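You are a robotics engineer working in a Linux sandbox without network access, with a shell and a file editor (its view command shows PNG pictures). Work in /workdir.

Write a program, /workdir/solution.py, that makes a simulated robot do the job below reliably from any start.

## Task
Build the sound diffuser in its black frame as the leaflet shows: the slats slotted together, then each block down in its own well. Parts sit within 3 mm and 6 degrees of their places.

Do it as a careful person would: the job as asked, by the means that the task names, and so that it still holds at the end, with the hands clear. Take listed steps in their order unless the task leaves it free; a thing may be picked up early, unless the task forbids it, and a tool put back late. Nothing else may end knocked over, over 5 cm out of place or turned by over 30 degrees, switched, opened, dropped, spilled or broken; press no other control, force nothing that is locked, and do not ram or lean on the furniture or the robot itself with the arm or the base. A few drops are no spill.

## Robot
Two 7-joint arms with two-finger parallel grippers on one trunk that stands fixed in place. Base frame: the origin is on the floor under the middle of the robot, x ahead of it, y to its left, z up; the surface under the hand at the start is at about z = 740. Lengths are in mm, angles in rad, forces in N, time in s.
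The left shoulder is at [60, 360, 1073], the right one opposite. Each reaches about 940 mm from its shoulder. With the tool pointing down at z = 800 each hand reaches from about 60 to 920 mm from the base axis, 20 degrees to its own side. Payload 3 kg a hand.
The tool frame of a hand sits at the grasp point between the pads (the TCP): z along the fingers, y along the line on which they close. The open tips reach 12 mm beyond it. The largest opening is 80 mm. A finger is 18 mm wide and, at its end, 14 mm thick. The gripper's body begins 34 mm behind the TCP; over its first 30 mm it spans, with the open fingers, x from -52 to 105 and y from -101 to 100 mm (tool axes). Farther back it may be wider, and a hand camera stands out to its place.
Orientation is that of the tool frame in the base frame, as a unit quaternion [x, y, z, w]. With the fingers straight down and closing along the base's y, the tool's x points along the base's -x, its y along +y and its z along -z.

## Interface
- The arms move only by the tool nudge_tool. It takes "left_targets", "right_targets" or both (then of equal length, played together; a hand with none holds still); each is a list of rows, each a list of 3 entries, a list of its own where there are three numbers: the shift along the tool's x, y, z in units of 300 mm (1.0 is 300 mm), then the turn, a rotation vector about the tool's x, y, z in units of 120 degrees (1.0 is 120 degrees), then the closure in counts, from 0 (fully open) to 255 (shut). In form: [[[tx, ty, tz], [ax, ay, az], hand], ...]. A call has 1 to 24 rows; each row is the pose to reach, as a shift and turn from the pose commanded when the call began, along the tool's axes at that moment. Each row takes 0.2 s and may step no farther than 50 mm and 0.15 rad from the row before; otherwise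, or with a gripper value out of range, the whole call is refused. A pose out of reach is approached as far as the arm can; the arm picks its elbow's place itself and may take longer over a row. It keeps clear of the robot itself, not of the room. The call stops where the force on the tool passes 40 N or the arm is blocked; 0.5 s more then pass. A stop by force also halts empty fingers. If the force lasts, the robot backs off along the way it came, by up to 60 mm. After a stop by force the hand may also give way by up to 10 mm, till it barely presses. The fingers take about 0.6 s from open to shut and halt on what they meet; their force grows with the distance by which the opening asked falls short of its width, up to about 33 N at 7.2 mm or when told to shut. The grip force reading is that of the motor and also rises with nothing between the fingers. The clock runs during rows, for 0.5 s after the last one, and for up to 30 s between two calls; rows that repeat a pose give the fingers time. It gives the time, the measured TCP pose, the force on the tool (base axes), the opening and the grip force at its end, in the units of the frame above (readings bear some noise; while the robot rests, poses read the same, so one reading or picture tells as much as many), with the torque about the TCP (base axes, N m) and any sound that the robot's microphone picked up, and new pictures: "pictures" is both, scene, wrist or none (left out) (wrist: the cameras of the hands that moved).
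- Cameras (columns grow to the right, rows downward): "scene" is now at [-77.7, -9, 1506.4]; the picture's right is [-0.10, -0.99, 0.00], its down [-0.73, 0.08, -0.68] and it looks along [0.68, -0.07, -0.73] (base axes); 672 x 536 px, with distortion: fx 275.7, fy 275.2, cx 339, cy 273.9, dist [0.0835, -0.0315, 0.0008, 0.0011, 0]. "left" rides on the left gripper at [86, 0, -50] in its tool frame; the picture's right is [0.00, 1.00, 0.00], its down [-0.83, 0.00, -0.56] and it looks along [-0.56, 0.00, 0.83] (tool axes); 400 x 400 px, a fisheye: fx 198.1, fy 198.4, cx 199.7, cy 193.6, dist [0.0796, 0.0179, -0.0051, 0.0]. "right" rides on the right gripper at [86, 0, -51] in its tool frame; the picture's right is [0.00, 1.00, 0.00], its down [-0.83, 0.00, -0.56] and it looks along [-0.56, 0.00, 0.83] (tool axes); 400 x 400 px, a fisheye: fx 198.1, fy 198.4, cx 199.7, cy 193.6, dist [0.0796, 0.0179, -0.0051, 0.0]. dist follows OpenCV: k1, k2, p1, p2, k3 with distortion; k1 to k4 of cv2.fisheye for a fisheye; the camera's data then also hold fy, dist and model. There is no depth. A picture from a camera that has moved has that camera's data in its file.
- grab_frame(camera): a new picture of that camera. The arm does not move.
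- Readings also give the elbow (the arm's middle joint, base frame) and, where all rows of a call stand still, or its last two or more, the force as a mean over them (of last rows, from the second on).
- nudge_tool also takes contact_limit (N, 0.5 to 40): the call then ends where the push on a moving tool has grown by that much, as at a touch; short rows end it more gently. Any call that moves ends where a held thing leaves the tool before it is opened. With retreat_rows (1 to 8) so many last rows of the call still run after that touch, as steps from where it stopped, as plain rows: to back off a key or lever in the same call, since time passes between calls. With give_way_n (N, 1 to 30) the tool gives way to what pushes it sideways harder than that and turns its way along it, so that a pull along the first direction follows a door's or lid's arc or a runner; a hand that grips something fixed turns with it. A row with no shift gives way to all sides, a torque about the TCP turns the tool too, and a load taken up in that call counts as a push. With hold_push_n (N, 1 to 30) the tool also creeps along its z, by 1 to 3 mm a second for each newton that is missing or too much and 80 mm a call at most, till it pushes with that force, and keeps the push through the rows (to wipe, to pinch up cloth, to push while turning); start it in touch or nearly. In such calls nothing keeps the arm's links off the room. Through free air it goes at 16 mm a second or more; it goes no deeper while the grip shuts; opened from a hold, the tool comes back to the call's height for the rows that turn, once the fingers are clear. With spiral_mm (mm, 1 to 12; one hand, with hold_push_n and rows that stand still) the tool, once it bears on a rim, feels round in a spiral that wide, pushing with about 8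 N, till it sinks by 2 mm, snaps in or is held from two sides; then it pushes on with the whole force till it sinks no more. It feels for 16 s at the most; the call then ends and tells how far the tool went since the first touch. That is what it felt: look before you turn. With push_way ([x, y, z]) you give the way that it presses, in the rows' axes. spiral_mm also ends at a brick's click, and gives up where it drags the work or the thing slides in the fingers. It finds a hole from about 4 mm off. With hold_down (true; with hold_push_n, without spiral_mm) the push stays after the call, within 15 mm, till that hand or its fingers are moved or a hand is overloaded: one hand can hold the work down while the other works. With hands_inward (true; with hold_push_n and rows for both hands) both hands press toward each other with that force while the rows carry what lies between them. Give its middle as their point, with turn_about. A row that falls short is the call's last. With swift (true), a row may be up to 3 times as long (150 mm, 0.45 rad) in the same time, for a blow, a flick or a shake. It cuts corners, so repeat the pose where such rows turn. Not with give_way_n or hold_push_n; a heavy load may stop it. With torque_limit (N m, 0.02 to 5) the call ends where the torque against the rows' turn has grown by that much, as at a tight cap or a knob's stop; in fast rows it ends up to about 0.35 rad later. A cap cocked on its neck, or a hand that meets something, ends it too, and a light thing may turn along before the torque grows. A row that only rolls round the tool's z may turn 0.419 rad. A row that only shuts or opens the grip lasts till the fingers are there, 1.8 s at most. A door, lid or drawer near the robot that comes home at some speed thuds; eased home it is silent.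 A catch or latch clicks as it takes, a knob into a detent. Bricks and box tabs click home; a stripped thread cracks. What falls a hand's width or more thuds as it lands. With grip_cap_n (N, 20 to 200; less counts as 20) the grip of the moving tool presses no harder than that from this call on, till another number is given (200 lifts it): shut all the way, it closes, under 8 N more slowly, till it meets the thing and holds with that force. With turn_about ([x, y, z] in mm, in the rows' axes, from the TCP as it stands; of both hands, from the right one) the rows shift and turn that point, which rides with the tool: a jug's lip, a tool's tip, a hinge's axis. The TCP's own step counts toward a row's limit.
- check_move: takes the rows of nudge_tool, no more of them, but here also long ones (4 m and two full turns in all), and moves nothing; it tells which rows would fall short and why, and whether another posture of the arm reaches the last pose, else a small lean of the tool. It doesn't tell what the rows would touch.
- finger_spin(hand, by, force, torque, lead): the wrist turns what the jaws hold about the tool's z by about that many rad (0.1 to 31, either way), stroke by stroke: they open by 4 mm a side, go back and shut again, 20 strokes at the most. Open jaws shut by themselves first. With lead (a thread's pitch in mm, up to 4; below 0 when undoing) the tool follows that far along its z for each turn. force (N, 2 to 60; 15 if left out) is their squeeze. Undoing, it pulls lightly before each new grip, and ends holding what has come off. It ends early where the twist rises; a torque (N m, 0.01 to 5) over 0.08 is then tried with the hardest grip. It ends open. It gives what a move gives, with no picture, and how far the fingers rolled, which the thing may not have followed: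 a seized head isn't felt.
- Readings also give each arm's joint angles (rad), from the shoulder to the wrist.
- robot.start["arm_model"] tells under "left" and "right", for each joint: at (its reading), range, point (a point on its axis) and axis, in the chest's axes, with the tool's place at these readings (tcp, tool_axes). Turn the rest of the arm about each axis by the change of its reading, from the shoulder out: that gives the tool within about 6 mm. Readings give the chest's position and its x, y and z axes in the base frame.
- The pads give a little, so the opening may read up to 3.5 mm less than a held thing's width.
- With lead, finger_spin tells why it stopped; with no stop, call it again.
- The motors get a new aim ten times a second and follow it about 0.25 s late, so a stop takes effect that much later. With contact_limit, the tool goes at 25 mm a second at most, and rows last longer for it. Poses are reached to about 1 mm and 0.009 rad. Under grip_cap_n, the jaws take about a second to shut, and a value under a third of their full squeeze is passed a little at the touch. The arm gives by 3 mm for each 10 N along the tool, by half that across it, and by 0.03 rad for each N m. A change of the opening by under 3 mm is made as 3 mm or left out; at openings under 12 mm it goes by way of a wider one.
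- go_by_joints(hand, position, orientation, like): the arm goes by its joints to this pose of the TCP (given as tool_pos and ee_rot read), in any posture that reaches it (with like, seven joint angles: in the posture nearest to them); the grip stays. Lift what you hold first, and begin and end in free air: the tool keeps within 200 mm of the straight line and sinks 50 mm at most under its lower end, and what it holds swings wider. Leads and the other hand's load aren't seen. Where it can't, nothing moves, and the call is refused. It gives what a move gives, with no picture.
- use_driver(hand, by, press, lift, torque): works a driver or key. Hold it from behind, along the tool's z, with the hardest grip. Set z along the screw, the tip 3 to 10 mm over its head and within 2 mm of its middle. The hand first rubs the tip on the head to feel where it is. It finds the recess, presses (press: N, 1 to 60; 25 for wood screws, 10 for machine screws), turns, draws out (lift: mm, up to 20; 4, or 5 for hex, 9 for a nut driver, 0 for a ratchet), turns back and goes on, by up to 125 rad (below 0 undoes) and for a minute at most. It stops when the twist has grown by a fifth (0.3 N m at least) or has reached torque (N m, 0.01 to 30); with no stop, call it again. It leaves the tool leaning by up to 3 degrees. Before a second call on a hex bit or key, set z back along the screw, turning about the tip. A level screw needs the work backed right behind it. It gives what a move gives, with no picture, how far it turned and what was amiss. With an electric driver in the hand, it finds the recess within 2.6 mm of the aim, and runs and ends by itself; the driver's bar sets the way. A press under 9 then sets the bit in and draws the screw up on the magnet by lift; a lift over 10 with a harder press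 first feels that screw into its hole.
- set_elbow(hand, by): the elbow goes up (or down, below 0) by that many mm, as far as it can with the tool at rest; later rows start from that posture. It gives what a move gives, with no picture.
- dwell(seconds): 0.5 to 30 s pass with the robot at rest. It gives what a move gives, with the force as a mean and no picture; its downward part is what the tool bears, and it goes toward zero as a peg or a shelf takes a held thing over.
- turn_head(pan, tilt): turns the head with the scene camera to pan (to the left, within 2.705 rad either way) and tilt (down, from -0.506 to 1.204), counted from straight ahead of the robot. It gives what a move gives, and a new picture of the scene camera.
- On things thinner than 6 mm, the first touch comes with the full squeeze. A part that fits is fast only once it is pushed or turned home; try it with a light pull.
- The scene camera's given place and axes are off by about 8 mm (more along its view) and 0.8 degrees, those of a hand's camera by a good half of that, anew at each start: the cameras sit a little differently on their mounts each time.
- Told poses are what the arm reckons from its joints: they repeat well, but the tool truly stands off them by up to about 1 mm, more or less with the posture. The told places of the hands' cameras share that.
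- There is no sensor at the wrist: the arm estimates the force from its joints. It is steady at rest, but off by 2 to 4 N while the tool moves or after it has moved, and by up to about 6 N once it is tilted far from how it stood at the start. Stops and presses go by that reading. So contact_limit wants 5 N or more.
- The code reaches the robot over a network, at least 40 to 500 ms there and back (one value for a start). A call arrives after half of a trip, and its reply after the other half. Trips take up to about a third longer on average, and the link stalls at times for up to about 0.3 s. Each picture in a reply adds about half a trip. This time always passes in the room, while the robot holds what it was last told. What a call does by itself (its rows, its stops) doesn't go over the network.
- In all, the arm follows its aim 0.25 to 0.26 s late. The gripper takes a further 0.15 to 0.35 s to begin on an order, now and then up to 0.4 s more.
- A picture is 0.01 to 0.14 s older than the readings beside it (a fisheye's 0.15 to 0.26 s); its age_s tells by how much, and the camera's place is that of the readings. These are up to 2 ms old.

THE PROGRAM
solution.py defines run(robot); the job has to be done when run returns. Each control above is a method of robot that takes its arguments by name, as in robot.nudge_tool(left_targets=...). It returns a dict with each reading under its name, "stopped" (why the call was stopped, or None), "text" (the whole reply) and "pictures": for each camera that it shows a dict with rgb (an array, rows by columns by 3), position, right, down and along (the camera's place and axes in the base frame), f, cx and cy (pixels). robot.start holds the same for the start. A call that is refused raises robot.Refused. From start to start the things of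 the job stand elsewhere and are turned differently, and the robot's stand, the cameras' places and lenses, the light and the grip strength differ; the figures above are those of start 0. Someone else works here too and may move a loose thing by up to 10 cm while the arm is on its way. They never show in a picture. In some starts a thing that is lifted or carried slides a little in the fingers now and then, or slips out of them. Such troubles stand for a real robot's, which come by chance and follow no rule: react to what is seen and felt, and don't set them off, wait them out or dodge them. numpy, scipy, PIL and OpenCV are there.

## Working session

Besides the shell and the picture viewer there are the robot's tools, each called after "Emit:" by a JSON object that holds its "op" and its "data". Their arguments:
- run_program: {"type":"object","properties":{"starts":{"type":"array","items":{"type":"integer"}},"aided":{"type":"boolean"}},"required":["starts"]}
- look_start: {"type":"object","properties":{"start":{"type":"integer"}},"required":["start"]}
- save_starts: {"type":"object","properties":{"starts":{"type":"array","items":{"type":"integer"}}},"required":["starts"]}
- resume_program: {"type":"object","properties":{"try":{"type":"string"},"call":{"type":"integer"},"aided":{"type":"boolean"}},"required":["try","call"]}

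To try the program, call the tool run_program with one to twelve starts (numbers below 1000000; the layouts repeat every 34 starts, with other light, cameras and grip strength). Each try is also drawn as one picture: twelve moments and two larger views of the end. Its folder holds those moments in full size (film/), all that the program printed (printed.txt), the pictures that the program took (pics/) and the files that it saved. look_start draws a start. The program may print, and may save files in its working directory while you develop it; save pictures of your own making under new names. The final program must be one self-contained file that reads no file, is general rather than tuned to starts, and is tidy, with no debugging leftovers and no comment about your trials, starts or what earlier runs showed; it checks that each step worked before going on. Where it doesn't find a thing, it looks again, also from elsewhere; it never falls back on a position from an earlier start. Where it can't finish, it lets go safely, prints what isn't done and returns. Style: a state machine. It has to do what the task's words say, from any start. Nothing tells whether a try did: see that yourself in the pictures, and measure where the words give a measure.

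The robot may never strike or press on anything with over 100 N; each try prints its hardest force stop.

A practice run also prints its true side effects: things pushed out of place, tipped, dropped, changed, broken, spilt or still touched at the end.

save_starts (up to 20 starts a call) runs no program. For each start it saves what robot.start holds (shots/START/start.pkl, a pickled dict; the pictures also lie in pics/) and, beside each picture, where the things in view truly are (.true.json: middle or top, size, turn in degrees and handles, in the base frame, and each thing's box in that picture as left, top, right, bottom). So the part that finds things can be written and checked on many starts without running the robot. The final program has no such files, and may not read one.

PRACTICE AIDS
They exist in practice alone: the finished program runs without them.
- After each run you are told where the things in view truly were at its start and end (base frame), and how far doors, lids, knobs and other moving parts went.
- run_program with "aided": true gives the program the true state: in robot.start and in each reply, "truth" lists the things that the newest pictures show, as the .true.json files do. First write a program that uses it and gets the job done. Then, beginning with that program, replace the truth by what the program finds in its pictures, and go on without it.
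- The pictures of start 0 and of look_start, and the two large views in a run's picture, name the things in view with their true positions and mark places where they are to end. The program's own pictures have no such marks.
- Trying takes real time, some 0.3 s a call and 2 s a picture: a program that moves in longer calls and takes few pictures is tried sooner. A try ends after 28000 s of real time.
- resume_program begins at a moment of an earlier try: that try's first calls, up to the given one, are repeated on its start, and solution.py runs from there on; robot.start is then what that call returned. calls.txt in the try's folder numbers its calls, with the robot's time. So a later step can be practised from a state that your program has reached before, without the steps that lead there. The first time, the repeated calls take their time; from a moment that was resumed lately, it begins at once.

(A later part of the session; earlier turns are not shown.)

View /workdir/runs/031_start144/film.png

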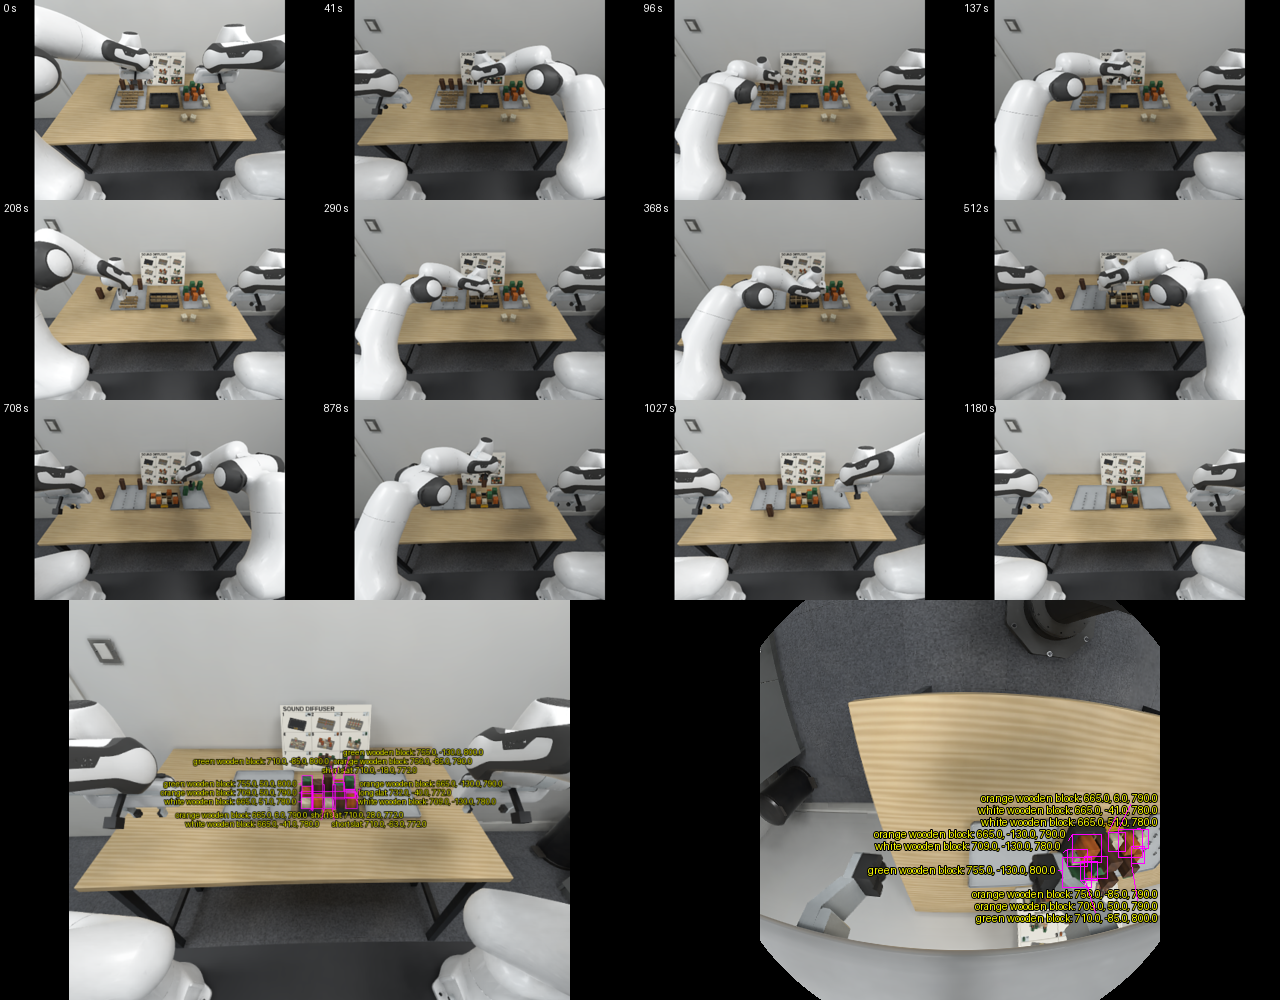

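```bash
cd /workdir; sh tmp/build.sh; cat src/d_bench.py
```

```text
1959 solution.py
# ---------------------------------------------------------------------------------------------
# What is known of the table
# ---------------------------------------------------------------------------------------------

class Bench:
    """The frame with its seats, the leaflet behind it, and the parts that are still loose."""
    FRAME_SEEN, PART_SEEN = 0.45, 0.4           # the least marks at which a fit counts
    NUDGED = (4, 4, 1, 0.003, 0.003, 0.05)      # how far a loose part may be from where it is thought

    def __init__(self):
        self.frame = self.leaflet = None
        self.seats, self.loose = make_seats(), []
        self.holders = []                       # the lugs between which the slats stand at first
        self.views, self.guesses = [], []       # of the last survey

    @property
    def seated(self):
        return [seat.part for seat in self.seats if seat.part]

    @property
    def bodies(self):
        return [body for body in (self.frame, self.leaflet) if body] + self.seated + self.loose

    @property
    def open_seats(self):
        return [seat for seat in self.seats if not seat.part]

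    @property
    def missing(self):
        return Counter(seat.kind for seat in self.open_seats) - Counter(part.kind for part in self.loose)

    def ceiling(self, held=None):
        """The height above which nothing is in the way."""
        tops = [part.corners[:, 2].max() for part in self.seated + self.loose if part is not held]
        return max([TABLE + TRAY + SHAPES["brown block"].size[2]] + tops) + 20

    def set_frame(self, pose):
        self.frame = self.frame or Body("frame", pose)
        self.frame.pose = pose
        for seat in self.seats:
            if seat.part:
                seat.part.pose = pose @ seat.pose

    def track_frame(self, views, play=3.0, reaches=(5, 3, 2)):
        """Fit the frame with all that sits in it, then with the slats alone. Gives the support."""
        def spreads(mm):
            return [mm, mm, mm / 4, 0.002, 0.002, mm / 300]

        before = level(self.frame.pose, TABLE)
        self.set_frame(before)
        found = support(adjust(views, [self.frame] + self.seated, self.bodies, spreads(play), reaches))
        if found > self.FRAME_SEEN:
            slats = [part for part in self.seated if part.is_slat]
            adjust(views, [self.frame] + slats, self.bodies, spreads(1.0), (2, 2))
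        self.set_frame(self.frame.pose if found > self.FRAME_SEEN else before)
        return found

    def find_frame(self, views):
        """Seek the frame anywhere in the views. Its yellow tab tells the way round."""
        best, best_pose = self.FRAME_SEEN, self.frame and self.frame.pose
        plan = Plan(views, views[0].tool[:2, 3], 400, TABLE + RIM)
        for _, x, y, yaw in plan.rectangles("black", *SHAPES["frame"].size[1::-1], count=4):
            ways = [shift(x, y, TABLE) @ turn(z=yaw + side * np.pi / 2) for side in (-1, 1)]
            tab = [(across, along, RIM) for across in (-78, -74, -70) for along in (-15, 0, 15)]
            self.set_frame(max(ways, key=lambda way: 0.02 * way[0, 0] + np.mean(
                [sample(view.shares["yellow"], view.project(carry(way, tab))) for view in views])))
            found = self.track_frame(views, play=20.0, reaches=(8, 5, 3, 2))
            if found > best:
                best, best_pose = found, self.frame.pose
        if best_pose is not None:
            self.set_frame(level(best_pose, TABLE))
        return best > self.FRAME_SEEN

    def locate_frame(self, views):
        """Find the frame where it was, or else anywhere."""
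        views = nearest(views, self.frame)
        return self.track_frame(views) > self.FRAME_SEEN or self.find_frame(views)

    def calibrate(self, views):
        """Find how the views' camera sits on its mount, from what it shows of the frame."""
        camera, roughly, results = views[0].camera, level(self.frame.pose, TABLE), []
        outline = Body("outline", roughly)

        def place(x):
            camera.mount = mount @ step(x[:6])
            outline.pose = pose @ step([*x[6:8], 0, 0, 0, x[8]])
            self.set_frame(outline.pose)

        for offset in itertools.product((0, 5, -5), (0, 5, -5), (0, 10, -10, 20, -20)):
            mount, pose = shift(*offset), roughly
            # The bare outline comes first, as its edges cannot be mixed up, and the small tilt last.
            for body, across, tilt, reaches in ((outline, 0.3, 1e-4, (24, 16, 10)), (outline, 1, 5e-4, (8, 5, 4)),
                                                (self.frame, 3, 0.007, (3, 3, 2, 2))):
                spreads = [across, across, 7, tilt, tilt, tilt, 15, 15, 0.03]
                found = support(fit(views, [body], [], place, spreads, reaches))
                mount, pose = camera.mount, self.frame.pose
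            results.append((found, mount, pose))
            if found > 0.84:
                break
        found, mount, pose = max(results, key=lambda result: result[0])
        place(np.zeros(9))
        return found > 0.72

    def find_leaflet(self, views):
        """The leaflet leans back behind the frame. Its foot is where the table turns white."""
        x, y = np.meshgrid(np.arange(110.0, 420, 3), np.arange(-330.0, 331, 6), indexing="ij")
        points = carry(self.frame.pose, np.stack([x, y, np.zeros_like(x)], -1))
        white = np.mean([sample(view.shares["white"], view.project(points)) for view in views], 0) > 0.4
        rows = np.flatnonzero(white.sum(1) > 25)
        if len(rows):
            middle = y[0, white[rows[0]:rows[0] + 6].any(0)]
            foot = shift(x[rows[0], 0], (middle.min() + middle.max()) / 2)
            self.leaflet = Body("leaflet", self.frame.pose @ foot @ turn(y=28 * DEGREE))

    # -- parts --

    def examine(self, views, part, spreads, reaches=(5, 3, 2)):
        """Fit a part to the views that show it best. Gives a mark of how well they bear it out."""
        views = nearest(views, part)
        matches = adjust(views, [part], self.bodies, spreads, reaches)
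        edges = min(support(matches), crosswise_support(matches) if part.is_slat else 1)
        return edges * min(coverage(views, part, self.bodies)[0] / 0.6, 1)

    def has_gone(self, views, part):
        """Do the views plainly show something else where the part was?"""
        coloured, seen = coverage(views, part, self.bodies)
        return seen > 0.3 and coloured < 0.25

    def seat_error(self, seat, part):
        """How far the part's farthest corner is from its place."""
        corners = carry(self.frame.pose @ seat.pose, part.shape.corners)
        return min(np.linalg.norm(carry(pose, part.shape.corners) - corners, axis=1).max()
                   for pose in part.equal_poses())

    def find_grip(self, views, part, grip, again):
        """How the held part lies in the fingers: it may have slid or swung between them.

        Low over its seat a part is half hidden. So a slat's grip that is measured again changes
        only if the picture plainly speaks for that, and a block's not at all.
        """
        tool, best = views[0].tool, (0.35, grip)
        part.pose = tool @ inverse(grip)
        if again and not part.is_slat:
            return grip
        if again:
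            found = support(adjust(views, [part], self.bodies, [0.5] * 3 + [0.004] * 3, (3, 2, 2), tool))
            best = found + 0.09, inverse(part.pose) @ tool
        for slide, swing in ((0, 0), (6, 0), (0, 0.15), (0, -0.15), (6, 0.3), (6, -0.3), (-8, 0), (-16, 0)):
            part.pose = shift(z=-slide) @ tool @ turn(y=swing) @ inverse(grip)
            spreads = [3, 1, 3, 0.005, 0.04, 0.005]
            found = support(adjust(views, [part], self.bodies, spreads, (10, 6, 3, 2, 2), tool))
            if found > best[0]:
                best = found + 0.03, inverse(part.pose) @ tool
            if best[0] > 0.72:
                break
        part.pose = tool @ inverse(best[1])
        return best[1]

    def sits(self, seat, part):
        """A well leaves no room for more than a fit's own error: a part that has caught stands far higher."""
        return part.kind == seat.kind and self.seat_error(seat, part) < 6

    def confirm(self, views, seat):
        """Do the views show the seat's part in its place? If not, the seat counts as open again."""
        part, mark = seat.part, self.examine(views, seat.part, [1, 1, 2, 0.01, 0.01, 0.01])
        if mark > 0.3 and self.sits(seat, part):
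            self.occupy(seat, part)
        else:
            seat.part = None
        return seat.part is not None

    def occupy(self, seat, part):
        seat.part, part.pose = part, self.frame.pose @ seat.pose
        self.loose = [other for other in self.loose if other is not part]

    def _guesses(self, kind, anyhow):
        """Where parts of this kind may be: upright on the table, or anyhow and on anything."""
        middle, guesses = self.frame.pose[:2, 3], []
        places = [(middle + (-20, side * 340), 400, (0, TRAY)) for side in (-1, 1)]
        if anyhow:
            places += [(middle + (0, side * 300), 250, floors) for side in (-1, 1) for floors in ((10,), (RIM,))]
            places += [(middle, 220, floors) for floors in ((FLOOR,), (RIM,), (46,), (63,), (83,), (103,))]
        for (centre, radius, floors), rest in itertools.product(places, [UPRIGHT] + [lying(kind)] * anyhow):
            length, width, height = extent(kind, rest)
            plan = Plan(self.views, centre, radius, TABLE + np.mean(floors) + height)
            found = plan.rectangles(SHAPES[kind].colour, length, width, self.missing[kind] + 3)
            flips = (0, np.pi) if kind.endswith("slat") and anyhow else (0,)        # the slots' side
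            guesses += [Body(kind, shift(x, y, TABLE + floor + height / 2) @ turn(z=yaw) @ rest @ turn(x=flip))
                        for _, x, y, yaw in found for floor in floors for flip in flips]
        if anyhow:
            guesses += [Body(kind, self.frame.pose @ seat.pose) for seat in self.open_seats if seat.kind == kind]
        if anyhow and kind.endswith("block"):
            blocks = [part for part in self.seated + self.loose if not part.is_slat]
            space = Space(self.views, middle, SHAPES[kind].colour, blocks)
            guesses += [Body(kind, pose) for pose in space.slanted_poses(SHAPES[kind], self.missing[kind] + 2)]
        return guesses

    def _settle(self, part, may_lean):
        """Fit and mark a guess: as level, or, if that is plainly better, as leaning or a slot farther on."""
        def try_freely(pose, reach):
            rival = Body(part.kind, pose)
            reaches = [r for r in (16, 11, 7, 5, 3, 2, 2) if r <= reach]
            mark = self.examine(self.views, rival, np.multiply(reach / 7, [6, 6, 6, 0.15, 0.15, 0.1]), reaches) - 0.05
            if part.is_slat and rival.pose[2, 3] < TABLE + 5.5:         # too low to lean on anything
                rival.pose = rival.pose @ turn(x=-lean(rival.pose))
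            if mark > part.mark:
                part.pose, part.mark = rival.pose, mark

        guess = part.pose
        self.examine(self.views, part, [5, 5, 0.1, 0.001, 0.001, 0.1], (5, 3))
        part.mark = self.examine(self.views, part, [2, 2, 1, 0.002, 0.002, 0.02], (2, 2))
        if not may_lean or part.mark > 0.75:
            return
        try_freely(guess, 7)
        if part.is_slat:
            for pose in [part.pose @ shift(along) for along in (-PITCH, PITCH) if 0.45 < part.mark < 0.75]:
                try_freely(pose, 7)
        elif part.mark < 0.65 and self._is_new(part) and coverage(self.views, part, self.bodies)[0] > 0.5:
            for x, y in ((0.6, 0), (-0.6, 0), (0, 0.6), (0, -0.6)):
                try_freely(shift(z=8) @ guess @ turn(x, y), 16)

    def _is_new(self, part):
        """Is such a part missing, is there room for it, and is it more than a known one's outline?"""
        eye = nearest(self.views, part)[0].pose[:3, 3]
        beyond = 2 * carry(part.pose, part.shape.corners / 2) - eye
        known = [(inverse(other.pose), other.shape.hull) for other in self.seated + self.loose
                 if other.shape.colour == part.shape.colour]
        overlap = -gaps(part.solids, np.concatenate([other.solids for other in self.bodies])).min()
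        return (self.missing[part.kind] > 0 and overlap < (3 if part.is_slat else 7)
                and not any(crosses(carry(back, eye), carry(back, beyond), hull, 2.0).all() for back, hull in known))

    def _accept(self, guesses, least, may_lean):
        """Take over the guesses whose mark is high enough, the best first. Gives the others."""
        guesses = [part for part in guesses if self.missing[part.kind]]
        for part in guesses:
            self._settle(part, may_lean)
        # A long slat has a head start, since a stretch of it passes for a short one.
        for part in sorted(guesses, key=lambda part: -part.mark - 0.1 * (part.kind == "long slat")):
            if part.mark > least and self._is_new(part):
                self.loose.append(part)
        for seat, part in itertools.product(self.open_seats, self.loose):
            if self.sits(seat, part):
                self.occupy(seat, part)
        return [part for part in guesses if part.mark > 0.3 and self._is_new(part)]

    def find_parts(self, anyhow):
        """Keep the parts that are still there, and seek the others, tall ones first as they hide others.

        Only parts that plainly stand upright are taken over. The rest remain guesses, led by the
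        known parts that show badly.
        """
        faint = [part for part in self.loose if self.examine(self.views, part, self.NUDGED) < 0.55]
        self.loose = [part for part in self.loose if part not in faint]
        kinds = sorted(self.missing, key=lambda kind: (-SHAPES[kind].size[2], -SHAPES[kind].size[0]))
        guesses = {kind: self._guesses(kind, anyhow) for kind in kinds}
        for least, kind in itertools.product([1] if anyhow else [0.75, 0.68, 0.62], kinds):
            guesses[kind] = self._accept(guesses[kind], least, anyhow)
        self.guesses = [part for part in faint if self._is_new(part) and not self.has_gone(self.views, part)]
        self.guesses += sorted((part for kind in kinds for part in guesses[kind]), key=lambda part: -part.mark)

    def judge_guess(self):
        """Decide on the first guess and its rivals at the same spot, now that there are close views."""
        first = self.guesses[0]
        rivals = [part for part in self.guesses if part.shape.colour == first.shape.colour
                  and np.linalg.norm((part.pose - first.pose)[:2, 3]) < (25 if part.kind == first.kind else 60)]
        self._accept(rivals, 0.58, may_lean=True)
        self.guesses = [part for part in self.guesses if part not in rivals and self._is_new(part)]

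    def free_spots(self, part, rest):
        """Poses on the bare table, well apart. The first have most room, and are far from the table's edge."""
        length, width, height = extent(part.kind, rest)
        plan = Plan(self.views, self.frame.pose[:2, 3] - (200, 0), 620, TABLE)
        wood, window = plan.share("wood"), (int(90 / plan.CELL), int((length + 60) / plan.CELL))
        outline = cv2.convexHull(np.argwhere(cv2.blur(wood, (15, 15)) > 0.8)[:, ::-1].astype(np.int32))
        inland = plan.CELL * cv2.distanceTransform(cv2.fillConvexPoly(np.zeros(wood.shape, np.uint8), outline, 1),
                                                   cv2.DIST_L2, 3)
        others = np.concatenate([body.solids for body in self.bodies if body is not part])
        spots, chosen = [], []
        for yaw in (0,) if length == width else (0, np.pi / 2):
            bare = cv2.blur(wood, window[::-1] if yaw else window, borderType=cv2.BORDER_CONSTANT)
            for row, column in itertools.product(range(0, len(bare), 25), repeat=2):
                x, y = plan.middle + (np.array([row, column]) - plan.half) * plan.CELL
                if bare[row, column] > 0.85 and 370 < x < self.frame.pose[0, 3] + 100:
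                    pose = shift(x, y, TABLE + height / 2) @ turn(z=yaw) @ rest
                    room = gaps(solids(pose, part.shape.hull), others).min()
                    if room > 40:
                        way = distance(pose, part.pose) + distance(pose, self.frame.pose)
                        spots.append((min(room, 110) + min(inland[row, column], 180) - 0.1 * way, pose))
        for _, pose in sorted(spots, key=lambda spot: -spot[0]):
            if all(distance(pose, other) + 100 * angle(pose, other) > 70 for other in chosen):
                chosen.append(pose)
        return chosen
```

Emit:
{"op": "run_program", "data": {"starts": [142,144], "aided": false}}

```text
start 142: the program ran to its end; ended at 990 s after 415 calls; force stops 0; side effects: none; picture: runs/032_start142/film.png
truly, at the start (base frame, mm): long slat middle [734.0, 255.0, 758.0], turned -90.0 degrees; long slat middle [770.0, 255.0, 758.0], turned -90.0 degrees; short slat middle [590.0, 255.0, 758.0], turned -90.0 degrees; short slat middle [626.0, 255.0, 758.0], turned -90.0 degrees; short slat middle [662.0, 255.0, 758.0], turned -90.0 degrees; short slat middle [698.0, 255.0, 758.0], turned -90.0 degrees; white wooden block middle [605.0, -375.0, 766.0], turned -90.0 degrees; white wooden block middle [443.0, -244.0, 762.0], turned 87.0 degrees; white wooden block middle [514.0, -264.0, 762.0], turned 130.0 degrees; white wooden block middle [675.0, -375.0, 766.0], turned -90.0 degrees; orange wooden block middle [675.0, -305.0, 776.0], turned -90.0 degrees; orange wooden block middle [675.0, -235.0, 776.0], turned -90.0 degrees; orange wooden block middle [745.0, -375.0, 776.0], turned -90.0 degrees; orange wooden block middle [745.0, -305.0, 776.0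], turned -90.0 degrees; green wooden block middle [745.0, -235.0, 786.0], turned -90.0 degrees; green wooden block middle [815.0, -375.0, 786.0], turned -90.0 degrees
truly, at the end (base frame, mm): long slat middle [682.0, -39.0, 772.0], turned -90.0 degrees; short slat middle [660.0, 28.0, 772.0], turned -180.0 degrees; short slat middle [660.0, -17.0, 772.0], turned 0.0 degrees; short slat middle [660.0, -62.0, 772.0], turned 0.0 degrees; short slat middle [660.0, -107.0, 772.0], turned -180.0 degrees; white wooden block middle [660.0, -130.0, 780.0], turned -90.0 degrees; white wooden block middle [705.0, 5.0, 780.0], turned 90.0 degrees; white wooden block middle [614.0, 50.0, 780.0], turned 90.0 degrees; white wooden block middle [615.0, -40.0, 780.0], turned -90.0 degrees; orange wooden block middle [706.0, -85.0, 790.0], turned -90.0 degrees; orange wooden block middle [660.0, 50.0, 790.0], turned -90.0 degrees; orange wooden block middle [615.0, 5.0, 790.0], turned -90.0 degrees; orange wooden block middle [616.0, -129.0, 790.0], turned -90.0 degrees; green wooden block middle [704.0, 51.0, 800.0], turned -90.0 degrees; green wooden block middle [706.0, -130.0, 800.0], turned -89.0 degrees; green wooden block middle [660.0, -85.0, 800.0], turned -90.0 degrees
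Trouble: the fingers have missed the white block.
The diffuser is built.

start 144: the program ran to its end; ended at 1215 s after 501 calls; force stops 0; side effects: none; picture: runs/032_start144/film.png
truly, at the start (base frame, mm): long slat middle [784.0, 255.0, 758.0], turned -90.0 degrees; long slat middle [820.0, 255.0, 758.0], turned -90.0 degrees; short slat middle [640.0, 255.0, 758.0], turned -90.0 degrees; short slat middle [676.0, 255.0, 758.0], turned -90.0 degrees; short slat middle [712.0, 255.0, 758.0], turned -90.0 degrees; short slat middle [748.0, 255.0, 758.0], turned -90.0 degrees; white wooden block middle [655.0, -375.0, 766.0], turned -90.0 degrees; white wooden block middle [514.0, -180.0, 762.0], turned -166.0 degrees; white wooden block middle [509.0, -245.0, 762.0], turned -114.0 degrees; white wooden block middle [725.0, -375.0, 766.0], turned -90.0 degrees; orange wooden block middle [725.0, -305.0, 776.0], turned -90.0 degrees; orange wooden block middle [725.0, -235.0, 776.0], turned -90.0 degrees; orange wooden block middle [795.0, -375.0, 776.0], turned -90.0 degrees; orange wooden block middle [795.0, -305.0, 776.0], turned -90.0 degrees; green wooden block middle [795.0, -235.0, 786.0], turned -90.0 degrees; green wooden block middle [865.0, -375.0, 786.0], turned -90.0 degrees
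truly, at the end (base frame, mm): long slat middle [732.0, -39.0, 772.0], turned -90.0 degrees; short slat middle [710.0, 28.0, 772.0], turned 0.0 degrees; short slat middle [710.0, -17.0, 772.0], turned -180.0 degrees; short slat middle [710.0, -62.0, 772.0], turned 0.0 degrees; short slat middle [710.0, -107.0, 772.0], turned -180.0 degrees; white wooden block middle [755.0, 6.0, 780.0], turned -90.0 degrees; white wooden block middle [664.0, 50.0, 780.0], turned 180.0 degrees; white wooden block middle [710.0, -129.0, 780.0], turned -90.0 degrees; white wooden block middle [665.0, -40.0, 780.0], turned -90.0 degrees; orange wooden block middle [755.0, -84.0, 790.0], turned -90.0 degrees; orange wooden block middle [710.0, 51.0, 790.0], turned -90.0 degrees; orange wooden block middle [665.0, 6.0, 790.0], turned -90.0 degrees; orange wooden block middle [665.0, -129.0, 790.0], turned -90.0 degrees; green wooden block middle [756.0, 51.0, 800.0], turned -90.0 degrees; green wooden block middle [755.0, -131.0, 800.0], turned -90.0 degrees; green wooden block middle [710.0, -84.0, 800.0], turned -90.0 degrees
Trouble: the brown block does not go in.
The diffuser is built.
```

```bash
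cd /workdir; cp tmp/solution_031.py solution.py; awk '/long slat, row 1/,/short slat/' runs/032_start142/log.txt | head -90; echo; awk '/brown block, row 1/,/TROUBLE/' runs/032_start144/log.txt | head -170
```

```text
== left long slat, row 1 from [735.2 255.6 757.6][-0.  -0.  89.9] to [682.  -39.8 772.3][ 0.  -0.1 90.1] grip [ 0.  0. 11.][  0.  -0. 180.] cost 0.5 open 25 slant 0
#32 t109 APPROACH
   examine long slat 0.86 moved [ 0.2  0.5 -0.6][ 0.  -0.  -0.1]
#33 t114 GRASP
   touch 7 free short of end [-0.2 -0.1 -0. ] F [0.7, 0.5, 0.1] T [-0.02, -0.04, -0.06]
   width 4.6
#36 t121 CARRY
   grip 0.88 part moved in tool [0.3 0.7 0.3][-0.1 -0.   0.2]
   frame 0.83 [660.9 -39.4 740.1][-0.  -0.  -0.1]
#38 t126 ALIGN
   touch 8 free short of end [-0.2  0.  -0.4] F [-0.1, -0.4, -0.2] T [0.08, -0.08, 0.04]
   grip 0.82 part moved in tool [ 0.2  0.  -0.1][-0.1 -0.   0.1]
   frame 0.82 [661.  -39.5 740.4][ 0.  -0.1 -0.2]
#41 t133 INSERT
   touch 14 free short of end [-0.7  0.8  0.3] F [-1.2, 2.1, 0.2] T [-0.15, 0.22, 0.1]
   touch 22 free short of end [0.3 0.1 3.5] F [-1.8, 3.3, 5.6] T [-0.19, 0.08, 0.07]
   end at [ 0.1 -0.3 -1.5][-0.1  0.1 -0. ] tries 0
#46 t146 RELEASE
#48 t149 CHECK
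   frame 0.84 [661.5 -39.2 740.3][-0.   0.  -0.2]
   examine long slat 0.93 moved [-0.3  0.1 -1.5][-0.1  0.  -0. ]
#48 t149 PLAN
== left long slat, row 2 from [771.1 255.4 757.7][-0.  -0.  89.8] to [639.  -39.1 772.3][ 0.   0.  89.8] grip [ 0.  0. 11.][  0.  -0. 180.] cost 0.5 open 25 slant 0
#49 t149 APPROACH
   examine long slat 0.92 moved [ 0.4  0.2 -0.7][ 0.  -0.  -0.1]
#50 t153 GRASP
   touch 7 free short of end [-0.1  0.2  0.9] F [2.2, 0.2, 0.5] T [0.02, 0.14, -0.16]
   width 4.6
#53 t161 CARRY
   grip 0.84 part moved in tool [0.4 0.5 0.7][ 0.  -0.3  0.2]
   frame 0.86 [660.9 -39.1 740.5][ 0.   0.1 -0.2]
#55 t166 ALIGN
   touch 8 free short of end [0.3 0.1 0.2] F [-0.7, 0.7, 0.5] T [-0.12, -0.12, 0.07]
   grip 0.87 part moved in tool [0.2 0.1 0.1][-0.  0.  0.]
   frame 0.85 [661.  -39.7 740.1][ 0.1 -0.2 -0.2]
#58 t172 INSERT
   touch 14 free short of end [-0.8  0.6 -0.1] F [-3.4, 2.5, 3.2] T [-0.05, 0.0, -0.06]
   touch 22 free short of end [0.3 0.6 4.1] F [-3.3, 2.3, 7.3] T [0.03, -0.02, -0.02]
   end at [ 1.  -0.1 -1. ][ 0.1 -0.3 -0.1] tries 0
#63 t185 RELEASE
#65 t189 CHECK
   frame 0.87 [660.9 -39.3 740.3][-0.   0.  -0.2]
   examine long slat 0.9 moved [ 0.3  0.  -1.3][-0.1  0.1 -0. ]
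#65 t189 PLAN
== left short slat, column 1 from [591.2 255.8 757.5][ 0.   0.  89.7] to [661.2  28.2 772.2][-0.   0.  -0.2] grip [ 0.  0. 11.][  0.  -0. 180.] cost 0.8 open 25 slant 0

== left brown block, row 1, column 3 from [772.6 499.8 790.5][-0.  -0.1  0.2] to [755.3 -39.1 809.4][ 0.2 -0.2 -0.3] grip [ 0.   0.  44.4][  0. -15.   0.] cost 1.9 open 58 slant 0
#329 t823 APPROACH
   examine brown block 0.9 moved [-0.   0.1  0. ][-0. -0. -0.]
#330 t827 GRASP
   touch 7 free short of end [-0.1 -0.6 -0.2] F [0.3, 0.0, 1.6] T [-0.13, 0.02, 0.16]
   width 38.3
#333 t832 CARRY
   grip 0.74 part moved in tool [ 2.3 -0.2  5. ][ 0.1 -3.8 -0. ]
   frame 0.79 [710.2 -41.3 738.6][-0.1 -0.   0.1]
#335 t839 ALIGN
   touch 8 free short of end [ 0.1 -0.8 -0.7] F [-0.4, 0.4, 1.1] T [-0.08, -0.01, 0.09]
   grip 0.78 part moved in tool [0. 0. 0.][0. 0. 0.]
   frame 0.69 [710.4 -40.8 739. ][-0.1  0.   0.2]
#338 t845 INSERT
   touch 9 STOP short of end [ 0.3 -0.5 15.2] F [0.3, 0.6, 2.3] T [-0.03, 0.01, 0.1]
   end at [ 0.3 -0.4 20.2][ 0.1 -0.1 -0.1] tries 0
#340 t850 BACK_OUT
#341 t852 CARRY
   grip 0.75 part moved in tool [ 0.6  0.  -0.5][ 0.1 -0.3 -0. ]
   frame 0.82 [710.2 -41.  738.9][-0.  -0.   0.2]
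#343 t855 ALIGN
   touch 8 free short of end [ 0.  -0.5 -0.4] F [-0.7, 0.6, 1.0] T [-0.15, 0.02, 0.13]
   grip 0.74 part moved in tool [0. 0. 0.][0. 0. 0.]
   frame 0.74 [710.3 -40.8 738.5][0.  0.  0.3]
#346 t862 INSERT
   touch 9 STOP short of end [ 0.9 -0.8 15.7] F [0.2, 0.4, 2.1] T [-0.06, 0.01, 0.14]
   end at [ 0.7 -0.9 20.7][-0.2  0.2 -0.2] tries 1
#348 t866 BACK_OUT
#349 t868 CARRY
   grip 0.76 part moved in tool [-0.3 -0.2  0.4][ 0.1  0.2 -0. ]
   frame 0.84 [710.1 -41.3 738.7][-0.   0.   0.2]
#351 t871 ALIGN
   touch 8 free short of end [ 0.  -0.7  0.2] F [-0.3, 1.8, 0.8] T [-0.22, -0.02, 0.14]
   grip 0.74 part moved in tool [0. 0. 0.][0. 0. 0.]
   frame 0.73 [710.3 -41.2 738.6][-0.1  0.   0.2]
#354 t878 INSERT
   touch 9 STOP short of end [ 0.1 -0.2 15.2] F [-0.2, 0.7, 2.3] T [-0.17, -0.17, 0.01]
   end at [ 1.5 -0.1 20.2][ 0.1  0.1 -0.1] tries 2
#356 t883 BACK_OUT
#357 t884 CARRY
   grip 0.76 part moved in tool [ 0.   0.1 -0.2][ 0. -0. -0.]
   frame 0.82 [710.4 -41.3 738.7][-0.   0.   0.2]
#359 t887 ALIGN
   touch 8 free short of end [ 0.  -0.1 -0.4] F [0.1, 0.5, 0.5] T [0.0, -0.03, 0.07]
   grip 0.76 part moved in tool [0. 0. 0.][0. 0. 0.]
   frame 0.73 [710.5 -41.  738.8][0.  0.  0.2]
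#362 t894 INSERT
   touch 9 STOP short of end [ 0.7 -0.6 15.4] F [0.7, 1.1, 1.2] T [-0.21, -0.08, 0.13]
   end at [-0.8 -0.6 20.4][ 0.  -0.  -0.1] tries 3
#364 t899 BACK_OUT
#365 t901 CARRY
   grip 0.74 part moved in tool [ 0.3 -0.2 -0.1][ 0.1 -0.2 -0. ]
   frame 0.82 [710.3 -41.2 738.7][-0.   0.   0.2]
#367 t904 ALIGN
   touch 8 free short of end [0.2 0.1 0.2] F [0.0, 1.3, 0.7] T [-0.18, -0.04, 0.01]
   grip 0.71 part moved in tool [0. 0. 0.][0. 0. 0.]
   frame 0.74 [710.4 -41.  738.7][0.  0.  0.2]
#370 t911 INSERT
   touch 9 STOP short of end [-0.1 -0.8 15.7] F [-0.4, 0.3, -0.4] T [-0.24, -0.1, 0.14]
   end at [ 0.   0.6 20.7][-0.2 -0.2 -0.2] tries 4
#372 t915 BACK_OUT
#373 t917 CARRY
   grip 0.77 part moved in tool [-0.   0.4 -0.3][0.1 0.1 0. ]
   frame 0.84 [710.2 -41.2 738.6][-0.  -0.   0.2]
#375 t920 ALIGN
   touch 8 free short of end [ 0.2 -0.2  0.9] F [0.3, 1.0, 1.5] T [-0.1, 0.03, 0.17]
   grip 0.72 part moved in tool [0. 0. 0.][0. 0. 0.]
   frame 0.75 [710.3 -40.8 738.7][0.  0.  0.3]
#378 t927 INSERT
   touch 9 STOP short of end [ 0.9  0.3 15.7] F [0.6, 1.7, 3.4] T [-0.17, 0.12, 0.01]
   end at [ 1.1 -1.4 20.7][-0.2 -0.2  0.3] tries 5
#380 t932 BACK_OUT
#381 t933 CARRY
   grip 0.76 part moved in tool [-0.  -0.2  0.2][ 0.1 -0.2 -0. ]
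   frame 0.84 [710.2 -41.2 738.8][-0.   0.   0.2]
#383 t936 ALIGN
   touch 8 free short of end [0.1 0.2 0. ] F [-1.4, 1.5, 2.1] T [-0.25, -0.07, 0.0]
   grip 0.66 part moved in tool [0. 0. 0.][0. 0. 0.]
   frame 0.77 [710.3 -41.1 738.7][-0.   0.   0.2]
#386 t943 INSERT
   touch 9 STOP short of end [ 1.   0.1 15. ] F [0.8, 1.9, 1.4] T [-0.25, -0.07, 0.03]
   end at [ 2.3 -1.6 20. ][-0.2  0.3  0.4] tries 6
#388 t948 BACK_OUT
#389 t950 CARRY
   grip 0.74 part moved in tool [-0.4  0.1  0.1][ 0.1  0.2 -0. ]
   frame 0.84 [710.4 -41.2 738.5][-0.  -0.   0.2]
#391 t953 ALIGN
   touch 8 free short of end [ 0.5  0.2 -0. ] F [-0.5, 1.0, 0.8] T [-0.2, -0.09, 0.11]
   grip 0.73 part moved in tool [0. 0. 0.][0. 0. 0.]
   frame 0.76 [710.6 -41.1 738.7][0.  0.  0.3]
#394 t960 INSERT
   touch 9 STOP short of end [ 0.6 -1.  16.2] F [-0.5, 1.4, 0.4] T [-0.22, -0.06, 0.03]
   end at [-0.9  0.5 21.2][ 0.1 -0.  -0.2] tries 7
#396 t964 BACK_OUT
#397 t966 CARRY
   grip 0.74 part moved in tool [ 0.2 -0.2 -0.4][ 0. -0.  0.]
   frame 0.83 [710.5 -41.  739. ][-0.  -0.   0.2]
#399 t969 ALIGN
   touch 8 free short of end [0.7 0.  0.6] F [1.5, 0.3, 1.2] T [-0.08, 0.1, 0.11]
   grip 0.76 part moved in tool [0. 0. 0.][0. 0. 0.]
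   frame 0.75 [710.4 -40.7 738.8][ 0.  -0.   0.2]
#402 t976 INSERT
   touch 9 STOP short of end [ 0.9 -0.7 16.9] F [1.2, -0.5, 0.9] T [-0.23, 0.09, 0.1]
   end at [ 2.4  0.9 21.9][ 0.  -0.  -0.1] tries 8
#404 t980 BACK_OUT
#405 t982 CARRY
   grip 0.75 part moved in tool [ 0.2 -0.1  0.2][ 0. -0.  0.]
   frame 0.83 [710.4 -41.  738.9][-0.  -0.   0.2]
#407 t985 ALIGN
   touch 8 free short of end [ 0.8 -0.1  0. ] F [-0.9, 1.4, 0.8] T [-0.32, -0.23, 0.07]
   grip 0.74 part moved in tool [0. 0. 0.][0. 0. 0.]
   frame 0.68 [710.5 -40.9 739.1][-0.  -0.1  0.2]
#410 t992 INSERT
   touch 9 STOP short of end [ 0.9  0.3 15.3] F [-0.5, 0.4, 1.3] T [-0.07, -0.02, 0.06]
   end at [-0.6 -1.1 20.3][0.  0.1 0.1] tries 9
#412 t997 BACK_OUT
!!! TROUBLE the brown block does not go in
== left brown block, row 1, column 3 from [567.1 220.4 792. ][-0.  -0.  -2.3] to [755.2 -38.4 809.4][-0.  -0.1 -0.5] grip [ 0.   0.  44.4][  0. -15.   0.] cost 1.9 open 58 slant 0
#432 t1054 APPROACH
   examine brown block 0.93 moved [-0.2  0.4 -1.7][ 0.  -0.1  2.7]
#433 t1059 GRASP
   touch 7 free short of end [ 0.6 -0.3  0.4] F [0.5, -0.1, 2.3] T [0.01, 0.08, 0.08]
   width 38.3
#436 t1065 CARRY
   grip 0.77 part moved in tool [ 0.8 -0.4 -0.1][-0.1 -0.6  0. ]
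   frame 0.81 [710.8 -40.9 739. ][-0.1 -0.   0.2]
#438 t1070 ALIGN
   touch 8 free short of end [ 0.4 -0.1  0.1] F [0.5, 1.4, 1.4] T [-0.16, 0.01, 0.14]
   grip 0.67 part moved in tool [0. 0. 0.][0. 0. 0.]
   frame 0.69 [710.6 -40.7 739.1][-0.1 -0.1  0.3]
#441 t1077 INSERT
   touch 9 free short of end [ 0.7  0.  -1.3] F [1.1, 0.8, 1.7] T [-0.16, -0.21, 0.04]
   touch 12 free short of end [ 0.5 -0.1  3.9] F [-0.6, 2.2, 7.9] T [-0.11, -0.13, 0.05]
   end at [ 0.7 -0.2 -1. ][ 0.1 -0.2 -0. ] tries 0
#445 t1085 RELEASE
#447 t1089 CHECK
   frame 0.75 [710.5 -40.7 738.4][-0.   0.   0.4]
   examine brown block 0.81 moved [-0.1  0.2 -0.5][ 0.  -0.3  0.1]
#447 t1089 PLAN
== left brown block, row 2, column 2 from [890.2 334.8 793.2][ 0.  -0.   0.2] to [710.2   4.3 808.9][-0.   0.   0.4] grip [ 0.   0.  44.9][  0. -20.   0.] cost 2.7 open 58 slant 0
#448 t1089 APPROACH
   examine brown block 0.93 moved [ 0.7 -0.9  1. ][-0.  -0.1  0. ]
#449 t1094 GRASP
   touch 7 free short of end [-0.   0.2  0.6] F [0.3, 0.1, 1.9] T [-0.01, 0.01, 0.23]
   width 38.3
#452 t1100 CARRY
   grip 0.81 part moved in tool [ 1.2 -0.2  1.3][-0.2 -1.2  0.1]
   frame 0.76 [710.9 -41.7 738.3][-0.  -0.   0.2]
#454 t1106 ALIGN
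   touch 8 free short of end [ 0.2 -0.2 -0.5] F [0.5, 1.3, 0.9] T [-0.13, 0.04, 0.04]
   grip 0.71 part moved in tool [0. 0. 0.][0. 0. 0.]
   frame 0.68 [711.  -41.  738.4][-0.1  0.   0.2]
#457 t1113 INSERT
   touch 9 STOP short of end [ 1.2  0.4 20.7] F [0.5, 1.3, 2.6] T [-0.12, 0.07, 0.08]
   end at [ 1.1  0.5 25.7][0.3 0.2 0.1] tries 0
#459 t1117 BACK_OUT
#460 t1119 CARRY
   grip 0.83 part moved in tool [ 0.5  0.  -0. ][-0.  -0.3  0. ]
   frame 0.78 [710.8 -41.  738.5][-0.  -0.   0.2]
#462 t1122 ALIGN
   touch 8 free short of end [-0.1  0.3 -0.4] F [0.0, 1.1, 1.5] T [-0.15, -0.04, 0.1]
   grip 0.65 part moved in tool [0. 0. 0.][0. 0. 0.]
   frame 0.69 [710.9 -41.1 738.6][-0.1 -0.   0.2]
#465 t1129 INSERT
   touch 9 STOP short of end [ 0.9 -0.2 19.7] F [0.9, 0.7, 1.0] T [-0.09, -0.08, 0.06]
   end at [ 1.  -0.4 24.7][-0.1 -0.1  0.1] tries 1
#467 t1133 BACK_OUT
#468 t1134 CARRY
   grip 0.81 part moved in tool [ 0.  -0.5  0.4][-0.  -0.2 -0. ]
   frame 0.77 [711.1 -41.2 738.3][-0.  -0.   0.2]
```

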